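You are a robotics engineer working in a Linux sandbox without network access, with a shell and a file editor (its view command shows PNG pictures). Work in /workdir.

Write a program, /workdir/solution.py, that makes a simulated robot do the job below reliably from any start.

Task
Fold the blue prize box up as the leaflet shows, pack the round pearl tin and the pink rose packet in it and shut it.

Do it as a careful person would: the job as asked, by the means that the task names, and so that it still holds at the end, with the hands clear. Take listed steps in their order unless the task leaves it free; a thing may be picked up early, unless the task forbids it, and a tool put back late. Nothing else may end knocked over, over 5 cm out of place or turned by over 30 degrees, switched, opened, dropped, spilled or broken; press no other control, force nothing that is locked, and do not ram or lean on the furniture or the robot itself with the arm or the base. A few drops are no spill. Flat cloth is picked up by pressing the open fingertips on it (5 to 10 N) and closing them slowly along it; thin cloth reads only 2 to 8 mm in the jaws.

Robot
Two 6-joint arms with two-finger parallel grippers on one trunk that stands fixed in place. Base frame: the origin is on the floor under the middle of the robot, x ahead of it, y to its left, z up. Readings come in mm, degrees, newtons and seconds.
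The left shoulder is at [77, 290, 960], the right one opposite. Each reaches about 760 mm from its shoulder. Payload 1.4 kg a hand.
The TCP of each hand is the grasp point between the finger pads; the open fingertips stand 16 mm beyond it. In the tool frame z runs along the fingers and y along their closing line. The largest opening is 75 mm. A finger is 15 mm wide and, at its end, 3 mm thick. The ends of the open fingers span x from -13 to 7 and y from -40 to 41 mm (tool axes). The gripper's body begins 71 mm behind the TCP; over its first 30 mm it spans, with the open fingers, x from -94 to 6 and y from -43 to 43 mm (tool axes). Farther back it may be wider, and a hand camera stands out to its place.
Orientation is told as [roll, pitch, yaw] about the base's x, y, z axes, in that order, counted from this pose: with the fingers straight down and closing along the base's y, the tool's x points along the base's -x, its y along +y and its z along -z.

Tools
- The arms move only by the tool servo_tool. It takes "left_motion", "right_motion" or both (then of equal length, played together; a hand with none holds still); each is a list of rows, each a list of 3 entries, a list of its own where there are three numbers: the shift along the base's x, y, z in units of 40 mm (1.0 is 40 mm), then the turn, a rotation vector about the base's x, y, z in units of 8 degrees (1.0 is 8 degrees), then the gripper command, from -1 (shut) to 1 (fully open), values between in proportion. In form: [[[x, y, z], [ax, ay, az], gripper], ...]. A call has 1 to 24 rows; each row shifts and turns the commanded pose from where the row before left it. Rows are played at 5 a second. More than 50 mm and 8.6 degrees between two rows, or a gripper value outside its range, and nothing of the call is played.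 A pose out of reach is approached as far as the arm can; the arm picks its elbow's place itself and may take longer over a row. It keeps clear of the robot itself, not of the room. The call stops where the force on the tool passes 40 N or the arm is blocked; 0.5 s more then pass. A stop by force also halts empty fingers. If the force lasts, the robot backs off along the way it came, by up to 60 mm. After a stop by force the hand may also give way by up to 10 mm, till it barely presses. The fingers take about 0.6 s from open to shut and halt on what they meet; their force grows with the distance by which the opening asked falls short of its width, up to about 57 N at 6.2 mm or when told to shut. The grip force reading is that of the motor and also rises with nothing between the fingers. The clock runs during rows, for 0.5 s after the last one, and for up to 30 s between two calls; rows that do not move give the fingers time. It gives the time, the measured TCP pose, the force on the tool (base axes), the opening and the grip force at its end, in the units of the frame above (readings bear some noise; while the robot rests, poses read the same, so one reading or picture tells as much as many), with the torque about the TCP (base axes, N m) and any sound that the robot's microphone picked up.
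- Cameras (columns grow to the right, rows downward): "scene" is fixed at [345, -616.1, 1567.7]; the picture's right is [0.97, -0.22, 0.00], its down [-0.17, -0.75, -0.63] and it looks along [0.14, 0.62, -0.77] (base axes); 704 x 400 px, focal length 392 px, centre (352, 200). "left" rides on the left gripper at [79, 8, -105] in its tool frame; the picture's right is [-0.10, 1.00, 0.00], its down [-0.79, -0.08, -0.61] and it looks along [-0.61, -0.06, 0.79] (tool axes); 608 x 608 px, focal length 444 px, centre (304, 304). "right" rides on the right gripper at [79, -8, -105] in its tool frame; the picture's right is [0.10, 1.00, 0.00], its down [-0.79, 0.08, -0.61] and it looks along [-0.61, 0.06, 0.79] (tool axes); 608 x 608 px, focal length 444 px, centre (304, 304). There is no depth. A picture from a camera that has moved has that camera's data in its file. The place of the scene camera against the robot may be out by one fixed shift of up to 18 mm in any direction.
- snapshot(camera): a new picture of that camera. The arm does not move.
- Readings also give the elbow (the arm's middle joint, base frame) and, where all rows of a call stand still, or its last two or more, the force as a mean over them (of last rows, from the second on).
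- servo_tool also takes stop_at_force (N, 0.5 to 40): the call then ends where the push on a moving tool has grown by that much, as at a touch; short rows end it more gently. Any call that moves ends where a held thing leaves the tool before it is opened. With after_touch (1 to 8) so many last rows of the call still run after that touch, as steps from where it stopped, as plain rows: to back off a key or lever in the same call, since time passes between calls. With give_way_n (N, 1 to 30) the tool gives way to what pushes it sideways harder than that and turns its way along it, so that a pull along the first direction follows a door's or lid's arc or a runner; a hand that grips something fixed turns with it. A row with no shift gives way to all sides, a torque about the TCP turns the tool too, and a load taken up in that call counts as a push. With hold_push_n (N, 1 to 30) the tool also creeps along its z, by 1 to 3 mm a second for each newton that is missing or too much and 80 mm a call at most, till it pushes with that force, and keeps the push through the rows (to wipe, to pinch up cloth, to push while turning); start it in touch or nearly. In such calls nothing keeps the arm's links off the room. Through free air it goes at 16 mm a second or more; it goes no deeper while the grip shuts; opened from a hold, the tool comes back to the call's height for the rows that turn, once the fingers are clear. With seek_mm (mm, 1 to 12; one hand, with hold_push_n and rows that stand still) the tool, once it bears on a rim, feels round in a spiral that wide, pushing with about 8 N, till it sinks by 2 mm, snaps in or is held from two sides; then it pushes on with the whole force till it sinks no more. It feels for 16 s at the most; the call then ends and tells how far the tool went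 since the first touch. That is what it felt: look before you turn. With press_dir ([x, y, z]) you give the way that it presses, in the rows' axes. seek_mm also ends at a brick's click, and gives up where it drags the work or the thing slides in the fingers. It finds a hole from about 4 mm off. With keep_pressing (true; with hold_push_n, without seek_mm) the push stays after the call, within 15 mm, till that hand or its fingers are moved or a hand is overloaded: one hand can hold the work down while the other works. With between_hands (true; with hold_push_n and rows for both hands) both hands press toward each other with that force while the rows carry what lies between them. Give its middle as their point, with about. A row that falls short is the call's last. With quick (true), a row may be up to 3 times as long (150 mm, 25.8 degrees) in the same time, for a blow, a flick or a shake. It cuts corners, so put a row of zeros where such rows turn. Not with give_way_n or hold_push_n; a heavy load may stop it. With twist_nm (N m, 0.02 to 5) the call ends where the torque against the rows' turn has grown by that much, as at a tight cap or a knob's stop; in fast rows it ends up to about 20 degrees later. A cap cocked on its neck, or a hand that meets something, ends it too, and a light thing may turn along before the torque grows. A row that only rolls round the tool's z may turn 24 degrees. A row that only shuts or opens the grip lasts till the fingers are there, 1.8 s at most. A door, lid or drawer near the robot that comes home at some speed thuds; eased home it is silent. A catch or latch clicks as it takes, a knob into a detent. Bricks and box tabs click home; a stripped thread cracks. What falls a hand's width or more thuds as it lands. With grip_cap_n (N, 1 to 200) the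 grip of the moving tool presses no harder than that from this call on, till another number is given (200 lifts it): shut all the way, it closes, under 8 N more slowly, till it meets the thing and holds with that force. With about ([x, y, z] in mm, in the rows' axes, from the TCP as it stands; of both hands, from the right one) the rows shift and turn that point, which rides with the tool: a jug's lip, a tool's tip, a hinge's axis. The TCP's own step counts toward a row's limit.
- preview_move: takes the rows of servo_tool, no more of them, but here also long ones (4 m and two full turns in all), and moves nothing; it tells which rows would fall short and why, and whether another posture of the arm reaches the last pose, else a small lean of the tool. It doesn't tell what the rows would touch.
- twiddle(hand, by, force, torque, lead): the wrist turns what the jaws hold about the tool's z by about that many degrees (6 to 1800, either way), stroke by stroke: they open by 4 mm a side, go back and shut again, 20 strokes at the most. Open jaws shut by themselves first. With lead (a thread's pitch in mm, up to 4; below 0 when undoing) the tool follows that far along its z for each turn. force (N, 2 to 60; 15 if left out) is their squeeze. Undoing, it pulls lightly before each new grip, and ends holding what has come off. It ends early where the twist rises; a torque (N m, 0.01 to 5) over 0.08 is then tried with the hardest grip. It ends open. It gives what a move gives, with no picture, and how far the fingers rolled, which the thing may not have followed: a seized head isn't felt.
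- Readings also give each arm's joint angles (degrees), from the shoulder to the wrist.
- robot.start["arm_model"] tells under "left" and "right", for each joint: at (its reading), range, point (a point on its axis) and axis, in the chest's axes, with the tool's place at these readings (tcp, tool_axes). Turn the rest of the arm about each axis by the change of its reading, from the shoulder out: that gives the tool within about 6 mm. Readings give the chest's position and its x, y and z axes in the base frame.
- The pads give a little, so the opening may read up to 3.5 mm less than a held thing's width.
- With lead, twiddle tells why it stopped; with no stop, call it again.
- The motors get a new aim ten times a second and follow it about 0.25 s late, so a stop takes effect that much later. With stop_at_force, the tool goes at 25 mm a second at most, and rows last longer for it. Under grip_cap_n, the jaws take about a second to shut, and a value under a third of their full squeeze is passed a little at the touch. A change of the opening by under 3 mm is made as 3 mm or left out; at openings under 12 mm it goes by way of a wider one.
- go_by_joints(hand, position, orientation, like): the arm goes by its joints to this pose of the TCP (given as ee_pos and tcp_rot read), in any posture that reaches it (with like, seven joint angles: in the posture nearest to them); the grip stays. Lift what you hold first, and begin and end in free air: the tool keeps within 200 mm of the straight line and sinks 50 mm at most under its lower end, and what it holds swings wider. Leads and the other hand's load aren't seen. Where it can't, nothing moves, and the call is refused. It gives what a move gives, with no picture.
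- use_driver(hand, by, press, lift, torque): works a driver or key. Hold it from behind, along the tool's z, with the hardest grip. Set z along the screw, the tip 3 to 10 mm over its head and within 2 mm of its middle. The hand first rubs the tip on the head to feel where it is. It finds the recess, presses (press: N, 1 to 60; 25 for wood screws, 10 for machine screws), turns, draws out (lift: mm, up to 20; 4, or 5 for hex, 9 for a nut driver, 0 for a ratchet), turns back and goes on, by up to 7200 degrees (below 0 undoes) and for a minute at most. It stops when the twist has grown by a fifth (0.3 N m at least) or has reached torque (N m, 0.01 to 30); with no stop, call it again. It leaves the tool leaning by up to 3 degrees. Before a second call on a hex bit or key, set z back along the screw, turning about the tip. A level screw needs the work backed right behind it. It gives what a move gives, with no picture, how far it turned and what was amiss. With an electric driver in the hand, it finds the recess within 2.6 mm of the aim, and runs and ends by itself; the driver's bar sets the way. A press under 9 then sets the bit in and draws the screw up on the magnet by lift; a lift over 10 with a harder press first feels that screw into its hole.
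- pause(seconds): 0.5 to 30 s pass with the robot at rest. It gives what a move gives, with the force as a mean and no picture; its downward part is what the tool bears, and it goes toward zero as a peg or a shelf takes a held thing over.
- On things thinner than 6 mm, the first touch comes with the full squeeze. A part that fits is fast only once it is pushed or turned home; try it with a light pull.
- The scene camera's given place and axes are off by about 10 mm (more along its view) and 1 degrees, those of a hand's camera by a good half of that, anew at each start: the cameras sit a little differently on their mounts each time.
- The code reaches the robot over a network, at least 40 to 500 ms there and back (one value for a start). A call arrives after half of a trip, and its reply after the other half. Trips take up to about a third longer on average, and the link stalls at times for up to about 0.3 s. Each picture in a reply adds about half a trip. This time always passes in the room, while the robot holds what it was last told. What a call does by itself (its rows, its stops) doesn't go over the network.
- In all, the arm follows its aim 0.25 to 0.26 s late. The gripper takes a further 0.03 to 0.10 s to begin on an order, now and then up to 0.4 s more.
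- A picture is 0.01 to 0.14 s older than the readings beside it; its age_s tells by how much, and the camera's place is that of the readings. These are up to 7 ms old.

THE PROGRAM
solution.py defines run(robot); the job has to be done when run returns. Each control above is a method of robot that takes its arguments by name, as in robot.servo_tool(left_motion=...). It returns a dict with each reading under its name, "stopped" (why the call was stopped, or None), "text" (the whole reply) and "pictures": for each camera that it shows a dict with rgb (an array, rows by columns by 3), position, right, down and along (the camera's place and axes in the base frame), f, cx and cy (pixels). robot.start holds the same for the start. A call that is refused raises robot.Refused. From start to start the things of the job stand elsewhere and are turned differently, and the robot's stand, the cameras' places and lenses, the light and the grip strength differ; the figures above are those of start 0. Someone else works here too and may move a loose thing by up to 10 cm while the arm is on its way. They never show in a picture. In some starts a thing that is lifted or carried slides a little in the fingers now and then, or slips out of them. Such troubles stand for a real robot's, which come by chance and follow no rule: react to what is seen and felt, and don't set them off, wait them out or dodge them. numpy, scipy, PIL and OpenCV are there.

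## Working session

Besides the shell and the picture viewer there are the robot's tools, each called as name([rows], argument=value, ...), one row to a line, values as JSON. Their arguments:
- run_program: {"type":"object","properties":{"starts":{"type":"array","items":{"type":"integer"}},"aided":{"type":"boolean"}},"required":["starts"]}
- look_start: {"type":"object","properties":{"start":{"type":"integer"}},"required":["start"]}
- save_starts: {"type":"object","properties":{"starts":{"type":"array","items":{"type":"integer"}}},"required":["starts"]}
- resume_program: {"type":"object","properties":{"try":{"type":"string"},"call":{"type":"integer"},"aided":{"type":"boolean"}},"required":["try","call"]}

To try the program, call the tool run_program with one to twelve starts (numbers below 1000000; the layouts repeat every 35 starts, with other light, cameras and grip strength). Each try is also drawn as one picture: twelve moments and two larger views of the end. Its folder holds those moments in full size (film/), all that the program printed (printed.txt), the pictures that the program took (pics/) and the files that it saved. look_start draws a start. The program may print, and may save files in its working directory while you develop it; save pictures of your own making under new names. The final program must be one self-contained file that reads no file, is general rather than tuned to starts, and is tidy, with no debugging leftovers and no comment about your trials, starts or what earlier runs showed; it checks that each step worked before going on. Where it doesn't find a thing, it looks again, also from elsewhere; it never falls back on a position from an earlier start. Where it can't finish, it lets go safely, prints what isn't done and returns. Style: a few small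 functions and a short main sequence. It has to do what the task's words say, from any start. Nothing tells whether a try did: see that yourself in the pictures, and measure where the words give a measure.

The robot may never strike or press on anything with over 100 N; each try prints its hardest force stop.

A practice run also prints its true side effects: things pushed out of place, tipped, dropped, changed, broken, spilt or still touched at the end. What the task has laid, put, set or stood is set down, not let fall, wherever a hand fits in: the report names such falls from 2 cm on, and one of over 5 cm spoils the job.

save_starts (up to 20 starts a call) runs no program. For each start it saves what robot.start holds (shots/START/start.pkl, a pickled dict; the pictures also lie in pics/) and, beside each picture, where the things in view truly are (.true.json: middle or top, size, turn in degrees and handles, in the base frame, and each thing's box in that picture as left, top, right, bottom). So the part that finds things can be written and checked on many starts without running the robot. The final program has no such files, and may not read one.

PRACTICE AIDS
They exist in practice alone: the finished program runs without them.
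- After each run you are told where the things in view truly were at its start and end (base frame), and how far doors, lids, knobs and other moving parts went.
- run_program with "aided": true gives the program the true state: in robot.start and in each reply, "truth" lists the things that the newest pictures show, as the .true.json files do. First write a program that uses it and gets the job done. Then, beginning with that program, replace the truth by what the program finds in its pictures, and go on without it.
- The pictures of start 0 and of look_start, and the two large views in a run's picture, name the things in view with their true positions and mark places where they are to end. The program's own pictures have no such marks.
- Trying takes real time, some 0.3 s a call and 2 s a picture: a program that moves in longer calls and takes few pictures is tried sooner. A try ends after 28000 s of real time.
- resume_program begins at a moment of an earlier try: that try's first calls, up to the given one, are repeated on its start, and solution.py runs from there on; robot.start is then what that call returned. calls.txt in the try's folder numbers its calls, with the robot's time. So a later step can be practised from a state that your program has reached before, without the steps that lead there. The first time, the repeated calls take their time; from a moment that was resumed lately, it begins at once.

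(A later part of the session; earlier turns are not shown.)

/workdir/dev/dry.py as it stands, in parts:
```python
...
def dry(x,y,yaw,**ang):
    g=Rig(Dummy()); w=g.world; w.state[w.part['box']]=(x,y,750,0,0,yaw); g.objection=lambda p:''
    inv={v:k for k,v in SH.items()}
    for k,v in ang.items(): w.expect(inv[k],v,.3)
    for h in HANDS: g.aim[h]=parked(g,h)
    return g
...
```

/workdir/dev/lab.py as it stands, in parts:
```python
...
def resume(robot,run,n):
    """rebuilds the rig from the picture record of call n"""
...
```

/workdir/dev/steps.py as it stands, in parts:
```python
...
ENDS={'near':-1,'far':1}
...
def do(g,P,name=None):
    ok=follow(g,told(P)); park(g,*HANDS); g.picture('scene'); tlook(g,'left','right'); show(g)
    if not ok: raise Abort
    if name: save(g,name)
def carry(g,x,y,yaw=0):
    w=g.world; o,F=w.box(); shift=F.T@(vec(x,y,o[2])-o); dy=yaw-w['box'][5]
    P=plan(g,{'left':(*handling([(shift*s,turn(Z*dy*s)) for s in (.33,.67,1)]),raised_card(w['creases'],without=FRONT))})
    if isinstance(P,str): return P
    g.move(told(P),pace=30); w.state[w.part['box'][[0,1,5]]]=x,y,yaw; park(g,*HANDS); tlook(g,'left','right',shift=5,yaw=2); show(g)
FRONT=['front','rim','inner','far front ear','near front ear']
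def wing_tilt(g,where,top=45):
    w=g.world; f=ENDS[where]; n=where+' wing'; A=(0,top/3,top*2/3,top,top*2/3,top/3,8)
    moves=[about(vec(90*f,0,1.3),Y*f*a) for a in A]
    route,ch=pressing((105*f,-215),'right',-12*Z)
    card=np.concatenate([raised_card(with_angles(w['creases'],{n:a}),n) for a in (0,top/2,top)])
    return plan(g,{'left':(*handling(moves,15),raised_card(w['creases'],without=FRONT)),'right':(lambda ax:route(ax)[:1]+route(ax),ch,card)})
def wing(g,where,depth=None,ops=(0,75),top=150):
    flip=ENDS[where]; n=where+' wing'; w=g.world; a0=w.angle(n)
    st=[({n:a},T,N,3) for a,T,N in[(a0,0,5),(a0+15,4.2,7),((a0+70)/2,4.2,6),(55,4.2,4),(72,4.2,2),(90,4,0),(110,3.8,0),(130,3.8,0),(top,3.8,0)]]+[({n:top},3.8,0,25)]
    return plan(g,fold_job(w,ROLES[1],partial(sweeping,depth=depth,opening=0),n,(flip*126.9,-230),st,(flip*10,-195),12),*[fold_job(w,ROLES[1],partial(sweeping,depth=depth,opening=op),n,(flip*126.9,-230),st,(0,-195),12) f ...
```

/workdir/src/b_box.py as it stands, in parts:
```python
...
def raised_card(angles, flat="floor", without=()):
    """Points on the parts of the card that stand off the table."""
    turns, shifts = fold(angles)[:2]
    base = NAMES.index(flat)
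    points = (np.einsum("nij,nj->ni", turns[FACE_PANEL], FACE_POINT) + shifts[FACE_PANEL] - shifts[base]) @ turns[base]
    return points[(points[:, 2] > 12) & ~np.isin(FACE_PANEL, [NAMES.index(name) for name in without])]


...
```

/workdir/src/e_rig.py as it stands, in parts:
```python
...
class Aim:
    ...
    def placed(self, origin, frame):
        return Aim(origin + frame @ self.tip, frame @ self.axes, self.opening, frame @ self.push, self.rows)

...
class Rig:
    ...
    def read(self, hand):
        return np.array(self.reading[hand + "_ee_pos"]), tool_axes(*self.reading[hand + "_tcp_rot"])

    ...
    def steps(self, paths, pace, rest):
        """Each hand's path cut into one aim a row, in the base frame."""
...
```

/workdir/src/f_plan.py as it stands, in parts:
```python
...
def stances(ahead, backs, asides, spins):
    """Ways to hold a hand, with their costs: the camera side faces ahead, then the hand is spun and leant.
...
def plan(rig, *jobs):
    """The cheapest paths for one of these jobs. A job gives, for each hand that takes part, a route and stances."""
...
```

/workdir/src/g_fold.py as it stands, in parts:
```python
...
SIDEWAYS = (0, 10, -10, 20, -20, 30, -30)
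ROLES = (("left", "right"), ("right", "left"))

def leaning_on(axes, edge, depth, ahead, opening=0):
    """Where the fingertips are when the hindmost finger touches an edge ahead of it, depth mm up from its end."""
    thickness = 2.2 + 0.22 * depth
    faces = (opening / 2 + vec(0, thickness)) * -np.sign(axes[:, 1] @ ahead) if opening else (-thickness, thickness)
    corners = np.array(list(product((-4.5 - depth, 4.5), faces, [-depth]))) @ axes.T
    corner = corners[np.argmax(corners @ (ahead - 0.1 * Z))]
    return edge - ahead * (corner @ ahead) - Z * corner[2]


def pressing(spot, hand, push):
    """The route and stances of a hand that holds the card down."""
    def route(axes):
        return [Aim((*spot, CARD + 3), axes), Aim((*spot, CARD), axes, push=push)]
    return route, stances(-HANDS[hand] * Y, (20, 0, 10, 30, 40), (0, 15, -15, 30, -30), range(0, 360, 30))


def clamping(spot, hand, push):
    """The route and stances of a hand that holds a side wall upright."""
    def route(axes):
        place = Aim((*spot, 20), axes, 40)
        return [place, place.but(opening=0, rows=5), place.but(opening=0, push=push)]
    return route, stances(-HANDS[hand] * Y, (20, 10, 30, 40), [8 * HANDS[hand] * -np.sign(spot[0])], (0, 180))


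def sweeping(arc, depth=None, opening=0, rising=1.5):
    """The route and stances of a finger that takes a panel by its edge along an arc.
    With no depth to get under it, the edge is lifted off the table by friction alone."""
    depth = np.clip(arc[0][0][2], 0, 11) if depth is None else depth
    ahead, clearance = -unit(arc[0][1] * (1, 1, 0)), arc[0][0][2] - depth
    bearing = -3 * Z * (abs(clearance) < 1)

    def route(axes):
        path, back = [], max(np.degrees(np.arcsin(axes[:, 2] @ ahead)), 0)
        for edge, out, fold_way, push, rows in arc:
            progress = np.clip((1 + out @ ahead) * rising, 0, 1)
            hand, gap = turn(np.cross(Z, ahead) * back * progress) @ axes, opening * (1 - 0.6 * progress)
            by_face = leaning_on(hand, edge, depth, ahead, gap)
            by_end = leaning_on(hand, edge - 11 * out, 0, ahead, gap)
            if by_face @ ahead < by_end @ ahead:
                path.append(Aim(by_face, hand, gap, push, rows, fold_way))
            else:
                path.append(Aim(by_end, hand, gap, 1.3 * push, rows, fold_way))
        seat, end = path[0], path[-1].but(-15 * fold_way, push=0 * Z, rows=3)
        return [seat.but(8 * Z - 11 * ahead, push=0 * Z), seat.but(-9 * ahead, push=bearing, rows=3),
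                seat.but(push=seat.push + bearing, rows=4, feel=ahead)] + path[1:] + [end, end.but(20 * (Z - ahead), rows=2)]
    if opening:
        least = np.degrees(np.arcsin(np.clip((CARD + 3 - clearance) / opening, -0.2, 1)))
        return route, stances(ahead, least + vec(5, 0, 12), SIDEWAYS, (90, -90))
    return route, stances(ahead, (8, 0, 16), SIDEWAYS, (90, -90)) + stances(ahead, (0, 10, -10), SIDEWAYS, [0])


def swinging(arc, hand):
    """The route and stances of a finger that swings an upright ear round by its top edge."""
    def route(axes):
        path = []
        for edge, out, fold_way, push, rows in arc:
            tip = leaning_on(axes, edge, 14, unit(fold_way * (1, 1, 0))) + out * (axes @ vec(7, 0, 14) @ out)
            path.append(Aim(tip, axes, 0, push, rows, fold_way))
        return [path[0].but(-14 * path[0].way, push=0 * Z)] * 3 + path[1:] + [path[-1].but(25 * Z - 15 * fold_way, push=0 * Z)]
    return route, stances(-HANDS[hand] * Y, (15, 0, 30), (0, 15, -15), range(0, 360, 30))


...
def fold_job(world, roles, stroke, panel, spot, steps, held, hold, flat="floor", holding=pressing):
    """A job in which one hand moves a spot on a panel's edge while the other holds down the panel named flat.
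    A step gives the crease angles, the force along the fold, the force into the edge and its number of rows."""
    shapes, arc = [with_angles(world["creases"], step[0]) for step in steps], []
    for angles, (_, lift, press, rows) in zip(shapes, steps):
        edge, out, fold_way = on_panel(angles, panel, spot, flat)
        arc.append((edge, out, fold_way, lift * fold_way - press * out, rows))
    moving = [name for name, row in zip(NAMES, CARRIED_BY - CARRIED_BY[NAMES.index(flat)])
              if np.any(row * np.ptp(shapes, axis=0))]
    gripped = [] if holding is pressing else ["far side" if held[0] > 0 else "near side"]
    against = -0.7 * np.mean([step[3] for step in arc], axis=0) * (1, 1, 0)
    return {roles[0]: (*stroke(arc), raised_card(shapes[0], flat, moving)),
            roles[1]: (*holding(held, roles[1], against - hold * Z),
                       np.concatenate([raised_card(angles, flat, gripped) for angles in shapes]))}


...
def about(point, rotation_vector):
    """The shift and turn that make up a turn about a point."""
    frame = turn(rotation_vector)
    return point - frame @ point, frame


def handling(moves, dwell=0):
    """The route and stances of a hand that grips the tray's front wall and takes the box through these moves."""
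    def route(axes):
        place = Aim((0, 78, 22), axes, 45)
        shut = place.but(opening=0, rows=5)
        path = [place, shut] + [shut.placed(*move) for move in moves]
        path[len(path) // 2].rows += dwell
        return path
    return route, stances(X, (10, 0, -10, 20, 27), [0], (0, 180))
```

resume_program(try="045_start15", call=189, aided=true)

```text
start 15: the program ran to its end; ended at 465 s after 47 calls; force stops 0; side effects: none; picture: runs/046_start15/film.png
truly, at the start (base frame, mm): blue prize box middle [461.0, -76.0, 751.0], turned -175.0 degrees; round pearl tin middle [360.0, 229.0, 760.0], turned 10.0 degrees; blue prize box inside top [461.0, -78.0, 753.0], turned -175.0 degrees; pink rose packet middle [588.0, -475.0, 760.0], turned -86.0 degrees; blue prize box right back ear middle [355.0, -191.0, 751.0], turned to 0.0 degrees (shut 90.0, open 0.0); blue prize box right front ear middle [337.0, 21.0, 751.0], turned to -0.0 degrees (shut 90.0, open 0.0); blue prize box right lid wing middle [375.0, -294.0, 751.0], turned to 0.0 degrees (shut 90.0, open 0.0); blue prize box right side middle [346.0, -86.0, 751.0], turned to 0.0 degrees (shut 90.0, open 0.0); blue prize box back wall middle [470.0, -181.0, 751.0], turned to -0.0 degrees (shut 90.0, open 0.0); blue prize box lid middle [479.0, -281.0, 751.0], turned to 0.0 degrees (shut 90.0, open 0.0); blue prize box wall top middle [449.0, 57.0, 751.0], turned to -0.0 degrees (shut 90.0, open 0.0); blue prize box inner wall middle [447.0, 84.0, 751.0], turned to 0.0 degrees (shut 90.0, open 0.0); blue prize box front wall middle [452.0, 30.0, 751.0], turned to -0.0 degrees (shut 90.0, open 0.0); blue prize box lid flap middle [488.0, -377.0, 751.0],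 turned to 0.0 degrees (shut 90.0, open 0.0); blue prize box left back ear middle [585.0, -170.0, 751.0], turned to 0.0 degrees (shut 90.0, open 0.0); blue prize box left lid wing middle [585.0, -275.0, 751.0], turned to 0.0 degrees (shut 90.0, open 0.0)
truly, at the end (base frame, mm): blue prize box middle [402.0, 91.0, 752.0], turned 179.0 degrees; round pearl tin middle [360.0, 229.0, 760.0], turned 10.0 degrees; blue prize box inside top [402.0, 89.0, 753.0], turned 179.0 degrees; pink rose packet middle [588.0, -475.0, 760.0], turned -86.0 degrees; blue prize box wall top middle [403.0, 169.0, 800.0], turned to 81.2 degrees (shut 90.0, open 0.0); blue prize box front wall middle [403.0, 172.0, 776.0], turned to 89.5 degrees (shut 90.0, open 0.0); blue prize box lid flap middle [399.0, -212.0, 752.0], turned to 0.2 degrees (shut 90.0, open 0.0); blue prize box inner wall middle [403.0, 165.0, 777.0], turned to 97.8 degrees (shut 90.0, open 0.0); blue prize box left front ear middle [466.0, 168.0, 776.0], turned to 89.6 degrees (shut 90.0, open 0.0); blue prize box right lid wing middle [295.0, -118.0, 752.0], turned to 1.6 degrees (shut 90.0, open 0.0); blue prize box right side middle [311.0, 91.0, 776.0], turned to 91.2 degrees (shut 90.0, open 0.0); blue prize box lid middle [400.0, -116.0, 751.0], turned to 0.0 degrees (shut 90.0, open 0.0); blue prize box left lid wing middle [486.0, -120.0, 770.0], turned to 94.7 degrees (shut 90.0, open 0.0); blue prize box left side middle [494.0, 90.0, 776.0], turned to 88.8 degrees (shut 90.0, open 0.0); blue prize box right back ear middle [337.0, 10.0, 775.0], turned to 83.6 degrees (shut 90.0, open 0.0); blue prize box back wall middle [401.0, -15.0, 752.0], turned to -0.0 degrees (shut 90.0, open 0.0)
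truly, parts that move: blue prize box right back ear turns from 90 (shut) to 0 (open) degrees: 0 at the start, 0 to 83.8 on the way, 83.6 at the end; blue prize box right front ear turns from 90 (shut) to 0 (open) degrees: -0 at the start, -0 to -0 on the way, -0 at the end; blue prize box right lid wing turns from 90 (shut) to 0 (open) degrees: 0 at the start, 0 to 14.6 on the way, 1.6 at the end; blue prize box right side turns from 90 (shut) to 0 (open) degrees: 0 at the start, 0 to 91.5 on the way, 91.2 at the end; blue prize box back wall turns from 90 (shut) to 0 (open) degrees: -0 at the start, -0.7 to 0.5 on the way, -0 at the end; blue prize box lid turns from 90 (shut) to 0 (open) degrees: 0 at the start, -0.1 to 0.2 on the way, 0 at the end; blue prize box wall top turns from 90 (shut) to 0 (open) degrees: -0 at the start, -0 to 81.8 on the way, 81.2 at the end; blue prize box inner wall turns from 90 (shut) to 0 (open) degrees: 0 at the start, 0 to 102.8 on the way, 97.8 at the end
```

```bash
cd /workdir && bash dev/L
```

```text
plan l lean(-10,-0) yaw -0
look 195 [-9.8 3.4 0.4]
195 front=90 rim=81 inner=98 FS=89 FFE=90 FBE=84 NS=91 NFE=83 NBE=84 x=402 y=88
 ? left: row 10 (row 10: joint 4 at its end (1 is at the shoulder)
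plan l lean(-27,-0) yaw -0 r lean(-0,-20) yaw 90
201 11 x(0,0,0.0) m(-2,1,-0) l(5,77,85) FW=12 x=404 y=92 yaw=-2
look 205 [-9.5 2.8 1. ]
205 front=90 rim=81 inner=98 FS=89 FFE=90 FBE=83 FW=12 NS=91 NFE=83 NBE=84 x=404 y=92 yaw=-2
plan r lean(-10,-10) yaw 0 l lean(-15,19) yaw 33
208 3 x(0,0,0.0) m(-1,-1,0) r(134,-229,-0)
209 4 x(0,0,0.0) m(1,-1,-4) r(130,-229,14) FW=32
210 5 x(0.1,-0.1,-0.3) m(-2,-1,1) r(127,-229,17) FW=39
211 6 x(-0.1,-0.2,-0.2) m(-5,-1,3) r(123,-229,22) FW=47
212 6 x(-0.4,-0.3,0.1) m(-2,-1,1) r(121,-229,24) FW=52
213 7 x(-0.6,-0.3,0.2) m(0,-0,-0) r(108,-230,31) FW=72
214 8 x(-0.6,-0.3,0.2) m(7,-0,-0) r(88,-229,33) FW=101
215 9 x(-0,-0.4,0.1) m(10,2,3) r(74,-231,27) FW=127
216 10 x(0.7,-0.3,0.3) m(10,2,4) r(65,-232,21) FW=146
217 11 x(1.5,-0.1,0.7) m(6,2,4) r(62,-232,14) FW=161
219 12 x(2,0,1.0) m(7,2,4) r(62,-232,14)
220 16 x(2.6,0.2,1.3) m(1,-1,1) r(94,-229,84) FW=95
look 224 [-8.7 3.5 0.9]
224 front=90 rim=81 inner=98 FS=89 FFE=90 FBE=83 FW=95 NS=91 NFE=83 NBE=84 x=405 y=91 yaw=-2
plan r lean(0,-30) yaw -90 l lean(-0,20) yaw -28
227 3 x(0,0,0.0) m(1,-2,-0) r(-132,-228,-1)
228 4 x(0,0,0.0) m(-1,-0,-0) r(-131,-230,9) NW=15
229 5 x(-0.1,-0,-0.0) m(-55,-3,-19) r(-71,-227,40) NW=2 x=403
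look 236 [-7.5 2.7 0.9]
236 front=90 rim=81 inner=98 FS=89 FFE=90 FBE=83 FW=95 NS=91 NFE=83 NBE=84 x=402 y=91
ABORT 
```

```bash
cd /workdir && python3 - <<'EOF'
s=open('/workdir/src/g_fold.py').read()
a=s.index('def leaning_on'); b=s.index('def pressing')
s=s[:a]+'''def finger_ribs(axes, ahead, opening):
    """The long edges of the shut fingers, or of the hindmost open finger's pad: lower ends and slants."""
    faces = [(-np.sign(axes[:, 1] @ ahead) * opening / 2, 0)] if opening else [(-2.2, -0.22), (2.2, 0.22)]
    ribs = np.array([((x, y, 0), (dx, dy, -1)) for (x, dx), (y, dy) in product([(4.5, 0), (-4.5, -1)], faces)]) @ axes.T
    return ribs[:, 0], ribs[:, 1] / np.maximum(ribs[:, 1, 2:], 0.1)


def leaning_on(axes, edge, depth, ahead, opening=0):
    """Where the fingertips are when they touch an edge ahead of them and reach depth mm below it."""
    ends, slants = finger_ribs(axes, ahead, opening)
    level = np.min(ends[:, 2]) + depth
    return edge - ahead * np.max((ends + slants * np.maximum(level - ends[:, 2:], 0)) @ ahead) - Z * level


'''+s[b:]
a=s.index("    if opening:\n        least"); b=s.index('def swinging')
s=s[:a]+'''    if opening:
        least = np.degrees(np.arcsin(np.clip((CARD + 3 - clearance) / opening, -0.2, 1)))
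        return route, stances(ahead, least + vec(5, 0, 12), SIDEWAYS, (90, -90))
    choices = stances(ahead, (16, 8, 0, 24), SIDEWAYS, (90, -90)) + stances(ahead, (10, 0, -10), SIDEWAYS, [0])
    overhangs = [np.max(finger_ribs(axes, ahead, 0)[1] @ ahead) for _, axes in choices]
    return route, [(cost + 20 * max(overhang + 0.1, 0) ** 2, axes)
                   for (cost, axes), overhang in zip(choices, overhangs) if overhang < 0.27]


'''+s[b:]
open('/workdir/src/g_fold.py','w').write(s)
s=open('/workdir/dev/steps.py').read()
s=s.replace("(55,4.2,4),(72,4.2,2),(90,4,0),(110,3.8,0),(130,3.8,0),(top,3.8,0)]]+[({n:top},3.8,0,25)]","(55,4,4),(72,3.7,2),(90,3.2,0),(110,2.8,0),(130,2.8,0),(top,2.8,0)]]+[({n:top},2.8,0,25)]")
open('/workdir/dev/steps.py','w').write(s)
EOF
cd dev && cat > t2.py <<'EOF'
from dry import *
import steps; steps.plan=explain
for x,y in((370,90),(395,90),(420,90)):
    g=dry(x,y,0,FS=89,NS=91,FFE=90,NFE=90,FBE=85,NBE=85,front=90,rim=81,inner=98,FW=95); print(x,y,steps.wing(g,'near',10))
EOF
time python3 t2.py
```

```text
370 90 r:14 l:68 maxgap 61 cost 6.8 (-8,-20)-87 | (-0,30)-0 || r:20 l:63 maxgap 45
395 90 r:23 l:53 maxgap 61 cost 5.0 (-15,-20)-84 | (-0,30)-0 || r:22 l:48 maxgap 45
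420 90 r:25 l:39 maxgap 61 cost 4.5 (-15,-20)-84 | (-0,30)-0 || r:24 l:34 maxgap 45
real	0m21.860s
user	0m18.291s
sys	0m3.707s
```

```bash
cd /workdir && python3 - <<'EOF'
s=open('/workdir/src/g_fold.py').read()
s=s.replace('''def clamping(spot''','''def rocking(spot, hand, push):
    """The route and stances of a hand that lowers the raised lid onto the other's finger, then holds it down."""
    press, choices = pressing(spot, hand, push)

    def route(axes):
        near, pressed = press(axes)
        return [near.but(65 * Z)] * 3 + [near.but(9 * Z, rows=6), pressed.but(push=push, rows=6)]
    return route, choices


def clamping(spot''')
s=s.replace("gripped = [] if holding is pressing else","gripped = [] if holding in (pressing, rocking) else")
open('/workdir/src/g_fold.py','w').write(s)
EOF
cat >> dev/steps.py <<'EOF'
def back_tilt(g,top=45):
    w=g.world; moves=[about(vec(0,-81.5,1.3),X*a) for a in (top/3,top*2/3,top,top*2/3,top/3,5,0)]
    return plan(g,{'left':(*handling(moves,15),raised_card(w['creases'],without=FRONT))})
def flap(g,top=165):
    w=g.world; n='flap'
    st=[({n:a,'back':0,'lid':0},T,N,r) for a,T,N,r in[(28,0,0,3),(28,0,0,3),(28,4.2,4,3),(42,4.2,5,3),(56,4,4,3),(72,3.7,2,3),(90,3.3,0,3),(110,3,0,3),(130,3,0,3),(150,3,0,3),(top,3.5,0,25)]]
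    return plan(g,fold_job(w,ROLES[1],partial(sweeping,depth=16,backs=(35,28,42)),n,(0,-322.7),st,(0,-205),13,holding=rocking))
EOF
python3 - <<'EOF'
s=open('/workdir/src/g_fold.py').read()
s=s.replace("opening=0, rising=1.5):","opening=0, rising=1.5, backs=(16, 8, 0, 24)):").replace("stances(ahead, (16, 8, 0, 24), SIDEWAYS, (90, -90)) + stances(ahead, (10, 0, -10), SIDEWAYS, [0])","stances(ahead, backs, SIDEWAYS, (90, -90)) + stances(ahead, np.subtract(backs, 9), SIDEWAYS, [0])")
open('/workdir/src/g_fold.py','w').write(s)
EOF
cd dev && cat > t2.py <<'EOF'
from dry import *
import steps; steps.plan=explain
for x,y in((350,90),(395,90),(420,40)):
    g=dry(x,y,0,FS=89,NS=91,FFE=90,NFE=90,FBE=85,NBE=85,front=90,rim=81,inner=98,FW=95,NW=95); print(x,y,steps.back_tilt(g),'\n',steps.flap(g))
EOF
time python3 t2.py
```

```text
    left lean(-27,-0) yaw -0 q4=11@4 q3=36@0 q5=40@4
    left lean(-20,-0) yaw -0 q4=3@4 q3=41@4 q5=45@4
350 90 l:1 lean(-27,-0) yaw -0 
 r:37 l:93 maxgap 45 cost 5.4 (-30,-19)-90 | (15,29)-59
    left lean(-27,-0) yaw -0 q4=12@4 q5=39@4 q3=40@4
    left lean(-20,-0) yaw -0 q4=1@4 q3=28@4 q5=43@4
395 90 l:1 lean(-27,-0) yaw -0 
 r:35 l:73 maxgap 51 cost 5.9 (-30,-19)-90 | (-0,40)-24
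    left lean(-27,-0) yaw -0 q4=-6@4 q3=6@4 q5=39@4
    left lean(-20,-0) yaw -0 q4=-23@4 q3=-18@4 q2=41@4
420 40 l:0 
 r:31 l:25 maxgap 51 cost 6.1 (-30,-14)-90 | (-0,40)-24
real	0m19.302s
user	0m15.094s
sys	0m4.365s
```

```bash
cd /workdir && python3 - <<'EOF'
s=open('/workdir/src/g_fold.py').read()
a=s.index('def handling')
s=s[:a]+'''def handling(spot, moves, dwell=0):
    """The route and stances of a hand that grips a wall of the tray and takes the box through these moves."""
    def route(axes):
        place = Aim((*spot, 22), axes, 45)
        shut = place.but(opening=0, rows=5)
        path = [place, shut] + [shut.placed(*move) for move in moves]
        path[len(path) // 2].rows += dwell
        return path
    return route, stances(-Y if abs(spot[0]) > 80 else X, (15, 5, -5, 27, 35), [0], (0, 180))


'''
open('/workdir/src/g_fold.py','w').write(s)
s=open('/workdir/dev/steps.py').read()
s=s.replace("handling([(shift","handling((0,78),[(shift").replace("plan(g,{'left':(*handling(moves,15),raised_card(w['creases'],without=FRONT)),'right'","plan(g,{'left':(*handling((0,78),moves,15),raised_card(w['creases'],without=FRONT)),'right'")
s=s.replace("return plan(g,{'left':(*handling(moves,15),raised_card(w['creases'],without=FRONT))})","return plan(g,*[{'left':(*handling((91.5*f,-10),moves,15),raised_card(w['creases'],without=[e+' side']))} for e,f in ENDS.items()])")
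s=s.replace("(top/3,top*2/3,top,top*2/3,top/3,5,0)]\n","(top/3,top*2/3,top,top,top*2/3,top/3,5,0)]\n").replace("A=(0,top/3,top*2/3,top,top*2/3,top/3,8)","A=(0,top/3,top*2/3,top,top,top*2/3,top/2,top/3,8,0)")
s=s.replace("depth=16,backs","depth=16,rising=.15,backs")
open('/workdir/dev/steps.py','w').write(s)
EOF
cd dev; time python3 t2.py; cd ..; cat > solution.py <<'EOF'
import sys; sys.path.insert(0,'/workdir/dev')
from steps import *
@guarded
def run(robot):
    g=resume(robot,'046',224); w=g.world
    do(g,wing(g,'near',10,(0,))); do(g,back_tilt(g)); do(g,flap(g))
EOF
```

```text
    left lean(-0,35) yaw -90 q3=6@4 q4=6@4 q2=52@4
    left lean(-0,15) yaw 90 q6=-15@4 q4=-9@4 q3=4@4
350 90 l:3 lean(-0,27) yaw -90 || l:1 lean(-0,35) yaw -90 
 r:35 l:93 maxgap 51 cost 0.9 (-0,-34)-0 | (-0,20)28
    left lean(-0,35) yaw -90 q4=27@4 q3=39@0 table=53@0
    left lean(-0,27) yaw -90 q4=18@4 q3=44@0 card=60@4
    left lean(-0,27) yaw 90 card=-16@1 q6=-6@4 q4=-2@4
    left lean(-0,35) yaw 90 card=-17@0 q6=-2@4 q4=11@4
395 90 l:2 lean(-0,27) yaw -90 || l:0 
 r:32 l:73 maxgap 51 cost 1.0 (-0,-34)-0 | (-0,20)28
    left lean(-0,35) yaw -90 q4=16@4 q3=31@4 table=53@0
    left lean(-0,27) yaw -90 q4=4@4 q3=16@4 q2=55@4
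    left lean(-0,27) yaw 90 q3=-18@4 card=-16@1 q4=-11@4
    left lean(-0,35) yaw 90 q3=-18@4 card=-17@0 q4=-6@4
420 40 l:1 lean(-0,35) yaw -90 || l:0 
 r:30 l:25 maxgap 51 cost 1.9 (-0,-34)-0 | (-0,20)58
real	0m20.467s
user	0m16.153s
sys	0m4.441s
```

resume_program(try="046_start15", call=224, aided=true)

```text
start 15: the program ran to its end; ended at 538 s after 50 calls; force stops 0; side effects: none; picture: runs/047_start15/film.png
truly, at the start (base frame, mm): blue prize box middle [461.0, -76.0, 751.0], turned -175.0 degrees; round pearl tin middle [360.0, 229.0, 760.0], turned 10.0 degrees; blue prize box inside top [461.0, -78.0, 753.0], turned -175.0 degrees; pink rose packet middle [588.0, -475.0, 760.0], turned -86.0 degrees; blue prize box right back ear middle [355.0, -191.0, 751.0], turned to 0.0 degrees (shut 90.0, open 0.0); blue prize box right front ear middle [337.0, 21.0, 751.0], turned to -0.0 degrees (shut 90.0, open 0.0); blue prize box right lid wing middle [375.0, -294.0, 751.0], turned to 0.0 degrees (shut 90.0, open 0.0); blue prize box right side middle [346.0, -86.0, 751.0], turned to 0.0 degrees (shut 90.0, open 0.0); blue prize box back wall middle [470.0, -181.0, 751.0], turned to -0.0 degrees (shut 90.0, open 0.0); blue prize box lid middle [479.0, -281.0, 751.0], turned to 0.0 degrees (shut 90.0, open 0.0); blue prize box wall top middle [449.0, 57.0, 751.0], turned to -0.0 degrees (shut 90.0, open 0.0); blue prize box inner wall middle [447.0, 84.0, 751.0], turned to 0.0 degrees (shut 90.0, open 0.0); blue prize box front wall middle [452.0, 30.0, 751.0], turned to -0.0 degrees (shut 90.0, open 0.0); blue prize box lid flap middle [488.0, -377.0, 751.0], turned to 0.0 degrees (shut 90.0, open 0.0); blue prize box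 left back ear middle [585.0, -170.0, 751.0], turned to 0.0 degrees (shut 90.0, open 0.0); blue prize box left lid wing middle [585.0, -275.0, 751.0], turned to 0.0 degrees (shut 90.0, open 0.0)
truly, at the end (base frame, mm): blue prize box middle [405.0, 90.0, 751.0], turned 178.0 degrees; round pearl tin middle [360.0, 229.0, 760.0], turned 10.0 degrees; blue prize box inside top [404.0, 88.0, 753.0], turned 178.0 degrees; pink rose packet middle [588.0, -475.0, 760.0], turned -86.0 degrees; blue prize box lid flap middle [395.0, -183.0, 814.0], turned to 91.1 degrees (shut 90.0, open 0.0); blue prize box wall top middle [407.0, 168.0, 800.0], turned to 81.3 degrees (shut 90.0, open 0.0); blue prize box front wall middle [407.0, 172.0, 776.0], turned to 89.5 degrees (shut 90.0, open 0.0); blue prize box inner wall middle [407.0, 165.0, 777.0], turned to 97.8 degrees (shut 90.0, open 0.0); blue prize box right lid wing middle [311.0, -109.0, 797.0], turned to 92.1 degrees (shut 90.0, open 0.0); blue prize box left front ear middle [470.0, 166.0, 776.0], turned to 89.6 degrees (shut 90.0, open 0.0); blue prize box lid middle [397.0, -113.0, 779.0], turned to -1.3 degrees (shut 90.0, open 0.0); blue prize box right side middle [313.0, 93.0, 776.0], turned to 89.8 degrees (shut 90.0, open 0.0); blue prize box left lid wing middle [483.0, -115.0, 797.0], turned to 94.7 degrees (shut 90.0, open 0.0); blue prize box left side middle [497.0, 87.0, 776.0], turned to 88.8 degrees (shut 90.0, open 0.0); blue prize box right back ear middle [337.0, 11.0, 776.0], turned to 83.7 degrees (shut 90.0, open 0.0); blue prize box back wall middle [401.0, -15.0, 757.0], turned to 13.5 degrees (shut 90.0, open 0.0)
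truly, parts that move: blue prize box right back ear turns from 90 (shut) to 0 (open) degrees: 0 at the start, 0 to 86 on the way, 83.7 at the end; blue prize box right front ear turns from 90 (shut) to 0 (open) degrees: -0 at the start, -0 to -0 on the way, -0 at the end; blue prize box right lid wing turns from 90 (shut) to 0 (open) degrees: 0 at the start, -0.1 to 157.3 on the way, 92.1 at the end; blue prize box right side turns from 90 (shut) to 0 (open) degrees: 0 at the start, 0 to 91.3 on the way, 89.8 at the end; blue prize box back wall turns from 90 (shut) to 0 (open) degrees: -0 at the start, -0.2 to 40.2 on the way, 13.5 at the end; blue prize box lid turns from 90 (shut) to 0 (open) degrees: 0 at the start, -1.3 to 4.5 on the way, -1.3 at the end; blue prize box wall top turns from 90 (shut) to 0 (open) degrees: -0 at the start, -0 to 81.8 on the way, 81.3 at the end; blue prize box inner wall turns from 90 (shut) to 0 (open) degrees: 0 at the start, 0 to 99.3 on the way, 97.8 at the end
```

```bash
cd /workdir && bash dev/L | sed 's/front=.*NBE=8.//'
```

```text
 ? right: row 5, 6 (row 5: the robot's body
plan r lean(-7,-30) yaw 95 l lean(15,38) yaw -32
227 3 x(0,0,0.0) m(-4,-2,-2) r(-126,-228,-5)  x=405 y=91 yaw=-2
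228 4 x(0,0,0.0) m(1,-1,-0) r(-126,-229,3) NW=13
229 5 x(0.1,-0.1,-0.0) m(2,-1,1) r(-122,-229,15) NW=32
230 6 x(0.2,-0.1,0.0) m(4,-1,1) r(-115,-229,24) NW=49
231 7 x(0.5,-0.2,0.1) m(10,-1,2) r(-111,-229,29) NW=58
232 7 x(1.3,-0.3,0.3) m(7,-1,1) r(-108,-229,30) NW=62
233 7 x(1.8,-0.4,0.4) m(0,-1,-2) r(-101,-229,33) NW=73
234 8 x(1.8,-0.5,0.3) m(-6,-1,-2) r(-83,-229,35) NW=98
235 9 x(1.4,-0.6,0.2) m(-2,-1,-1) r(-74,-229,32) NW=115
236 10 x(1.2,-0.7,0.0) m(-3,-1,-1) r(-65,-229,28) NW=134
237 11 x(1,-0.8,-0.1) m(-4,-1,-2) r(-57,-229,21) NW=151
239 12 x(0.6,-0.9,-0.2) m(-6,-1,1) r(-55,-229,18) NW=157
240 16 x(0.2,-1,-0.2) m(4,-3,0) r(-92,-227,85) NW=92
look 244 [-7.9 4.6 1. ]
244  NW=92 x=404 y=90 yaw=-2
plan l lean(-0,27) yaw -90
249 12 x(0,0,0.0) m(-4,-1,-1) l(-88,-9,86) back=15
look 253 [-8.5 4.5 0.5]
253  NW=92 x=405 y=89 yaw=-2
plan r lean(-0,-34) yaw -0 l lean(-0,20) yaw 28
256 3 x(0,0,0.0) m(9,-4,4) r(-9,-311,0)
257 4 x(0,0,0.0) m(7,-1,3) r(-7,-310,1) back=13 lid=2 flap=3 tilt=9
258 5 x(0.6,-0.1,0.2) m(7,-14,-2) r(-7,-297,6) lid=0 flap=52 y=87 tilt=13
259 6 x(1.1,-1.2,0.1) m(8,-11,5) r(-8,-295,8) flap=56
260 7 x(1.7,-2.1,0.5) m(7,-4,10) r(-7,-295,9) flap=59
261 8 x(2.3,-2.4,1.3) m(3,1,13) r(-3,-292,17) flap=69
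262 8 x(2.5,-2.3,2.3) m(-1,2,7) r(1,-293,22) flap=72
263 9 x(2.4,-2.2,2.9) m(-7,5,3) r(7,-287,29) flap=85
264 9 x(1.8,-1.8,3.1) m(-9,0,-1) r(9,-283,32) flap=94
265 10 x(1.1,-1.7,3.0) m(-10,-0,-3) r(10,-272,33) flap=110
266 11 x(0.3,-1.7,2.8) m(-10,-1,-4) r(10,-263,29) flap=126
267 12 x(-0.4,-1.8,2.5) m(-7,-1,-2) r(7,-255,20) flap=144
269 13 x(-1,-1.9,2.3) m(-3,-0,-0) r(3,-253,11) flap=161
270 17 x(-1.2,-1.9,2.3) m(3,-2,2) r(-3,-275,83) flap=91 y=90 tilt=0
look 274 [-8.9 3.6 0.5]
274  NW=92 x=405 y=90 yaw=-2
```

```bash
cd /workdir; ls; wc -l src/*.py dev/*.py; cat solution.py; cat src/a_base.py src/b_box.py
```

```text
dev
pics
runs
shots
solution.py
src
start0
  119 src/a_base.py
  106 src/b_box.py
  126 src/c_vision.py
  156 src/d_model.py
  126 src/e_rig.py
  177 src/f_plan.py
  165 src/g_fold.py
   34 dev/body.py
   22 dev/col.py
   12 dev/core.py
   39 dev/dry.py
   40 dev/err.py
   28 dev/err2.py
   56 dev/fit0.py
   69 dev/fit1.py
   28 dev/geo.py
   15 dev/kp.py
  123 dev/lab.py
  109 dev/lib.py
   12 dev/mont.py
   24 dev/ov.py
   45 dev/steps.py
   17 dev/t1.py
    4 dev/t2.py
 1652 total
import sys; sys.path.insert(0,'/workdir/dev')
from steps import *
@guarded
def run(robot):
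    g=resume(robot,'046',224); w=g.world
    do(g,wing(g,'near',10,(0,))); do(g,back_tilt(g)); do(g,flap(g))
"""Fold the blue prize box, pack the pearl tin and the rose packet in it and shut it.

Lengths are in mm and angles in degrees. In the box's frame the origin is under the middle of its floor,
x points away from the robot, y towards the front wall and z up.
"""
from functools import partial
from itertools import product

import cv2
import numpy as np
from scipy.spatial import cKDTree
from scipy.spatial.distance import cdist
from scipy.spatial.transform import Rotation

HANDS = {"left": 1, "right": -1}
X, Y, Z = np.eye(3)


class Failed(Exception):
    """A step of the job could not be done."""


# ---------------------------------------------------------------- geometry

def vec(*values):
    return np.array(values, float)


def unit(v):
    return v / np.maximum(np.linalg.norm(v, axis=-1, keepdims=True), 1e-9)


def turn(rotation_vector):
    return cv2.Rodrigues(np.radians(rotation_vector))[0]


def turn_vector(matrix):
    return Rotation.from_matrix(matrix).as_rotvec(degrees=True)


def tool_axes(roll, pitch, yaw):
    return Rotation.from_euler("xyz", [roll, pitch, yaw], degrees=True).as_matrix() @ np.diag([-1.0, 1, -1])


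# ---------------------------------------------------------------- arms

TIP = vec(1.5, 0, 16)           # middle of the shut fingers' end, in the tool frame
UPPER_ARM, FOREARM, WRIST, TOOL = vec(0, 0, 264), vec(-60, 0, 245), vec(0, 0, 74), vec(44, 0, 166.5)
JOINT_MIN, JOINT_MAX = vec(-148, -88, 32, -88, 2, -118), vec(173, 118, 175, 88, 178, 118)

STIFFNESS = np.radians(vec(80, 80, 80, 10, 10, 10))     # N m a degree
STICKING = vec(0.2, 0.4, 0.45, 0.3, 0.3, 0.3)           # how far each joint trails its command
FLEX = 0.07                                             # give that the joints' readings miss, as a share


def arm_root(hand):
    return vec(60, 300 * HANDS[hand], 960)


def joint_angles(hand, position, axes):
    """The joint angles for a TCP pose, and how much farther the arm could stretch."""
    side = HANDS[hand]
    wrist = position - axes @ TOOL - arm_root(hand)
    out = unit(wrist * (1, 1, 0))
    across = np.cross(Z, out)
    link = unit(axes[:, 2] - (axes[:, 2] @ across) * across)
    end = wrist - WRIST[2] * link - 20 * out
    upper, fore, span = UPPER_ARM[2], np.linalg.norm(FOREARM), np.linalg.norm(end)
    bend = np.arccos(np.clip((span ** 2 - upper ** 2 - fore ** 2) / (2 * upper * fore), -1, 1))
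    shoulder = np.arctan2(end @ out, end[2]) - np.arctan2(fore * np.sin(bend), upper + fore * np.cos(bend))
    elbow = bend + np.arctan2(-FOREARM[0], FOREARM[2])
    pitch = np.arctan2(link @ out, link[2]) % (2 * np.pi) - shoulder - elbow
    neutral = np.cross(across, link)
    roll = np.arctan2(np.cross(axes[:, 0], neutral) @ axes[:, 2], neutral @ axes[:, 0])
    angles = (-side * np.arctan2(out[1], out[0]), shoulder, elbow, pitch,
              np.pi / 2 + side * np.arcsin(axes[:, 2] @ across), side * roll)
    return np.degrees(angles), upper + fore - span


def joint_lines(hand, angles):
    """Direction of, and a point on, each joint's axis, and the TCP's pose."""
    side = HANDS[hand]
    links = (0 * X, 20 * X, UPPER_ARM, FOREARM, WRIST, 0 * X)
    hinges = (-side * Z, Y, Y, Y, -side * X, -side * Z)
    point, frame, directions, points = arm_root(hand), np.eye(3), [], []
    for link, hinge, angle in zip(links, hinges, angles - vec(0, 0, 0, 0, 90, 0)):
        point = point + frame @ link
        directions.append(frame @ hinge)
        points.append(point)
        frame = frame @ turn(hinge * angle)
    return np.array(directions), np.array(points), (point + frame @ TOOL, frame)


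def give_per_newton(hand, angles):
    """How far each joint's command must lead it for the fingertips to push along x, y or z."""
    directions, points, (position, axes) = joint_lines(hand, angles)
    return np.cross(directions, position + axes @ TIP - points) / 1000 / STIFFNESS[:, None] * (1 + FLEX)


def reach_margin(hand, position, axes):
    angles, stretch = joint_angles(hand, position, axes)
    return min(stretch - 3, np.min(angles - JOINT_MIN), np.min(JOINT_MAX - angles))


# Spread of an arm's faults: joint offsets, sag under weight (3 joints), play in the wrist (2), shift of its root.
ARM_SPREAD = np.r_[[1.0] * 6, [0.15] * 3, [0.3] * 2, [1.0] * 3]


def fault_effects(hand, position, axes):
    """Shift and turn of the TCP (6 rows) for a unit of each of the arm's faults."""
    directions, points, _ = joint_lines(hand, joint_angles(hand, position, axes)[0])
    masses = ((1, 1.4, (points[1] + points[2]) / 2), (2, 1.0, (points[2] + points[3]) / 2),
              (3, 0.45, 0.3 * points[3] + 0.7 * points[4]), (4, 1.1, points[4] + axes @ vec(5, 0, 65)))
    load = np.array([sum(9.81e-3 * mass * np.cross(Z, centre - points[j]) @ directions[j]
                         for last, mass, centre in masses if last >= j) for j in range(6)])
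    joints = np.c_[np.radians(np.cross(directions, position - points)), directions].T
    return np.c_[joints, joints[:, 1:4] * load[1:4], joints[:, 3:5] * np.tanh(load[3:5] / 0.1), np.eye(6)[:, :3]]


# ---------------------------------------------------------------- the box

CARD = 2.6                      # thickness
HALF_X, HALF_Y, WALL = 91.5, 81.5, 48.0


def both_halves(*points):
    return list(points) + [(-x, y) for x, y in reversed(points)]


def cutting_pattern():
    """For each panel: its parent, the way it points from its crease, the crease's distance and its outline."""
    panels = {
        "floor": (None, X, 0, both_halves((91.5, -81.5), (91.5, 81.5))),
        "front": ("floor", Y, 81.5, both_halves((91.5, 81.5), (91.5, 130.3))),
        "rim": ("front", Y, 129.5, both_halves((89, 129.5), (88.6, 136.5))),
        "inner": ("rim", Y, 136.5, both_halves((88.6, 136.5), (85.8, 182.4), (68.3, 182.4), (65.6, 185.4),
                                               (35.2, 185.4), (32.7, 182.4))),
        "back": ("floor", -Y, 81.6, both_halves((91.5, -130.4), (91.5, -81.5))),
        "lid": ("back", -Y, 129.7, both_halves((87.8, -283.2), (87.8, -129.7))),
        "flap": ("lid", -Y, 282.7, both_halves((70.4, -322.7), (82.2, -282.7)))}
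    halves = {
        "side": ("floor", X, 91.5, [(91.5, -79), (139.4, -79), (139.4, 79), (91.5, 79)]),
        "front ear": ("side", Y, 78.1, [(94.8, 78), (137.5, 78), (137.5, 118.1), (127.5, 138.1), (94.8, 138.1)]),
        "back ear": ("side", -Y, 78.1, [(94.8, -78), (94.8, -133.7), (127.5, -133.7), (137.5, -113.8), (137.5, -78)]),
        "wing": ("lid", X, 87.0, [(87, -276.4), (126.9, -260.6), (126.9, -179.9), (115.9, -158.7), (102.8, -142.4),
                                  (87, -134.7)])}
    for where, flip in (("far ", 1), ("near ", -1)):
        for name, (parent, way, crease, outline) in halves.items():
            panels[where + name] = (where + parent if parent == "side" else parent, way * (flip, 1, 1), crease,
                                    [(flip * x, y) for x, y in outline][::flip])
    return panels


PANELS = cutting_pattern()
NAMES = list(PANELS)
SLOTS = [[(x, 72.6), (x, 77.3), (x + 36.7, 77.3), (x + 36.7, 72.6)] for x in (32.0, -68.7)]


def carried_by():
    """Which creases (columns) move which panels (rows)."""
    table = np.eye(len(NAMES))
    for k, name in enumerate(NAMES[1:], 1):
        table[k] += table[NAMES.index(PANELS[name][0])]
    return table[:, 1:]


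def edge_samples():
    """Points a millimetre apart on the upper and lower edges of all panels: panel, place and direction."""
    rows = []
    for k, outline in [(k, PANELS[name][3]) for k, name in enumerate(NAMES)] + [(0, slot) for slot in SLOTS]:
        for a, b in zip(np.array(outline), np.roll(outline, -1, axis=0)):
            count = int(np.ceil(np.linalg.norm(b - a)))
            rows += [(k, *(a + (b - a) * (i + 0.5) / count), z, *unit(b - a), 0)
                     for i in range(count) for z in (0.1, CARD - 0.1)]
    rows = np.array(rows)
    return rows[:, 0].astype(int), rows[:, 1:4], rows[:, 4:]


def face_samples(step=12):
    """Points spread over the edges and faces of all panels: panel and place."""
    grid = list(product(np.arange(-144.0, 144, step), np.arange(-324.0, 186, step)))
    rows = np.array([(k, x, y, CARD) for k, name in enumerate(NAMES) for x, y in grid
                     if cv2.pointPolygonTest(np.float32(PANELS[name][3]), (x, y), False) > 0])
    return np.r_[rows[:, 0].astype(int), EDGE_PANEL[::step + 1]], np.r_[rows[:, 1:], EDGE_POINT[::step + 1]]


CARRIED_BY = carried_by()
EDGE_PANEL, EDGE_POINT, EDGE_WAY = edge_samples()
FACE_PANEL, FACE_POINT = face_samples()


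def fold(angles):
    """For these crease angles: each panel's turn and shift, and each crease's direction and place."""
    turns, shifts, directions, points = [np.eye(3)], [np.zeros(3)], [], []
    for name, angle in zip(NAMES[1:], angles):
        parent, way, crease, _ = PANELS[name]
        k, axis, point = NAMES.index(parent), np.cross(way, Z), way * crease + Z * CARD / 2
        directions.append(turns[k] @ axis)
        points.append(turns[k] @ point + shifts[k])
        turns.append(turns[k] @ turn(axis * angle))
        shifts.append(points[-1] - turns[-1] @ point)
    return [np.array(part) for part in (turns, shifts, directions, points)]


def raised_card(angles, flat="floor", without=()):
    """Points on the parts of the card that stand off the table."""
    turns, shifts = fold(angles)[:2]
    base = NAMES.index(flat)
    points = (np.einsum("nij,nj->ni", turns[FACE_PANEL], FACE_POINT) + shifts[FACE_PANEL] - shifts[base]) @ turns[base]
    return points[(points[:, 2] > 12) & ~np.isin(FACE_PANEL, [NAMES.index(name) for name in without])]


def with_angles(angles, changes):
    return np.array([changes.get(name, angle) for name, angle in zip(NAMES[1:], angles)])


def on_panel(angles, name, spot, flat="floor"):
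    """Where a spot on a panel's outside is, which way the panel points and which way it folds,
    while the panel named flat lies on the table."""
    turns, shifts = fold(angles)[:2]
    k, base = NAMES.index(name), NAMES.index(flat)
    place = turns[k] @ vec(*spot, 0) + shifts[k] - shifts[base]
    return np.array([place, turns[k] @ PANELS[name][1], turns[k][:, 2]]) @ turns[base]
```

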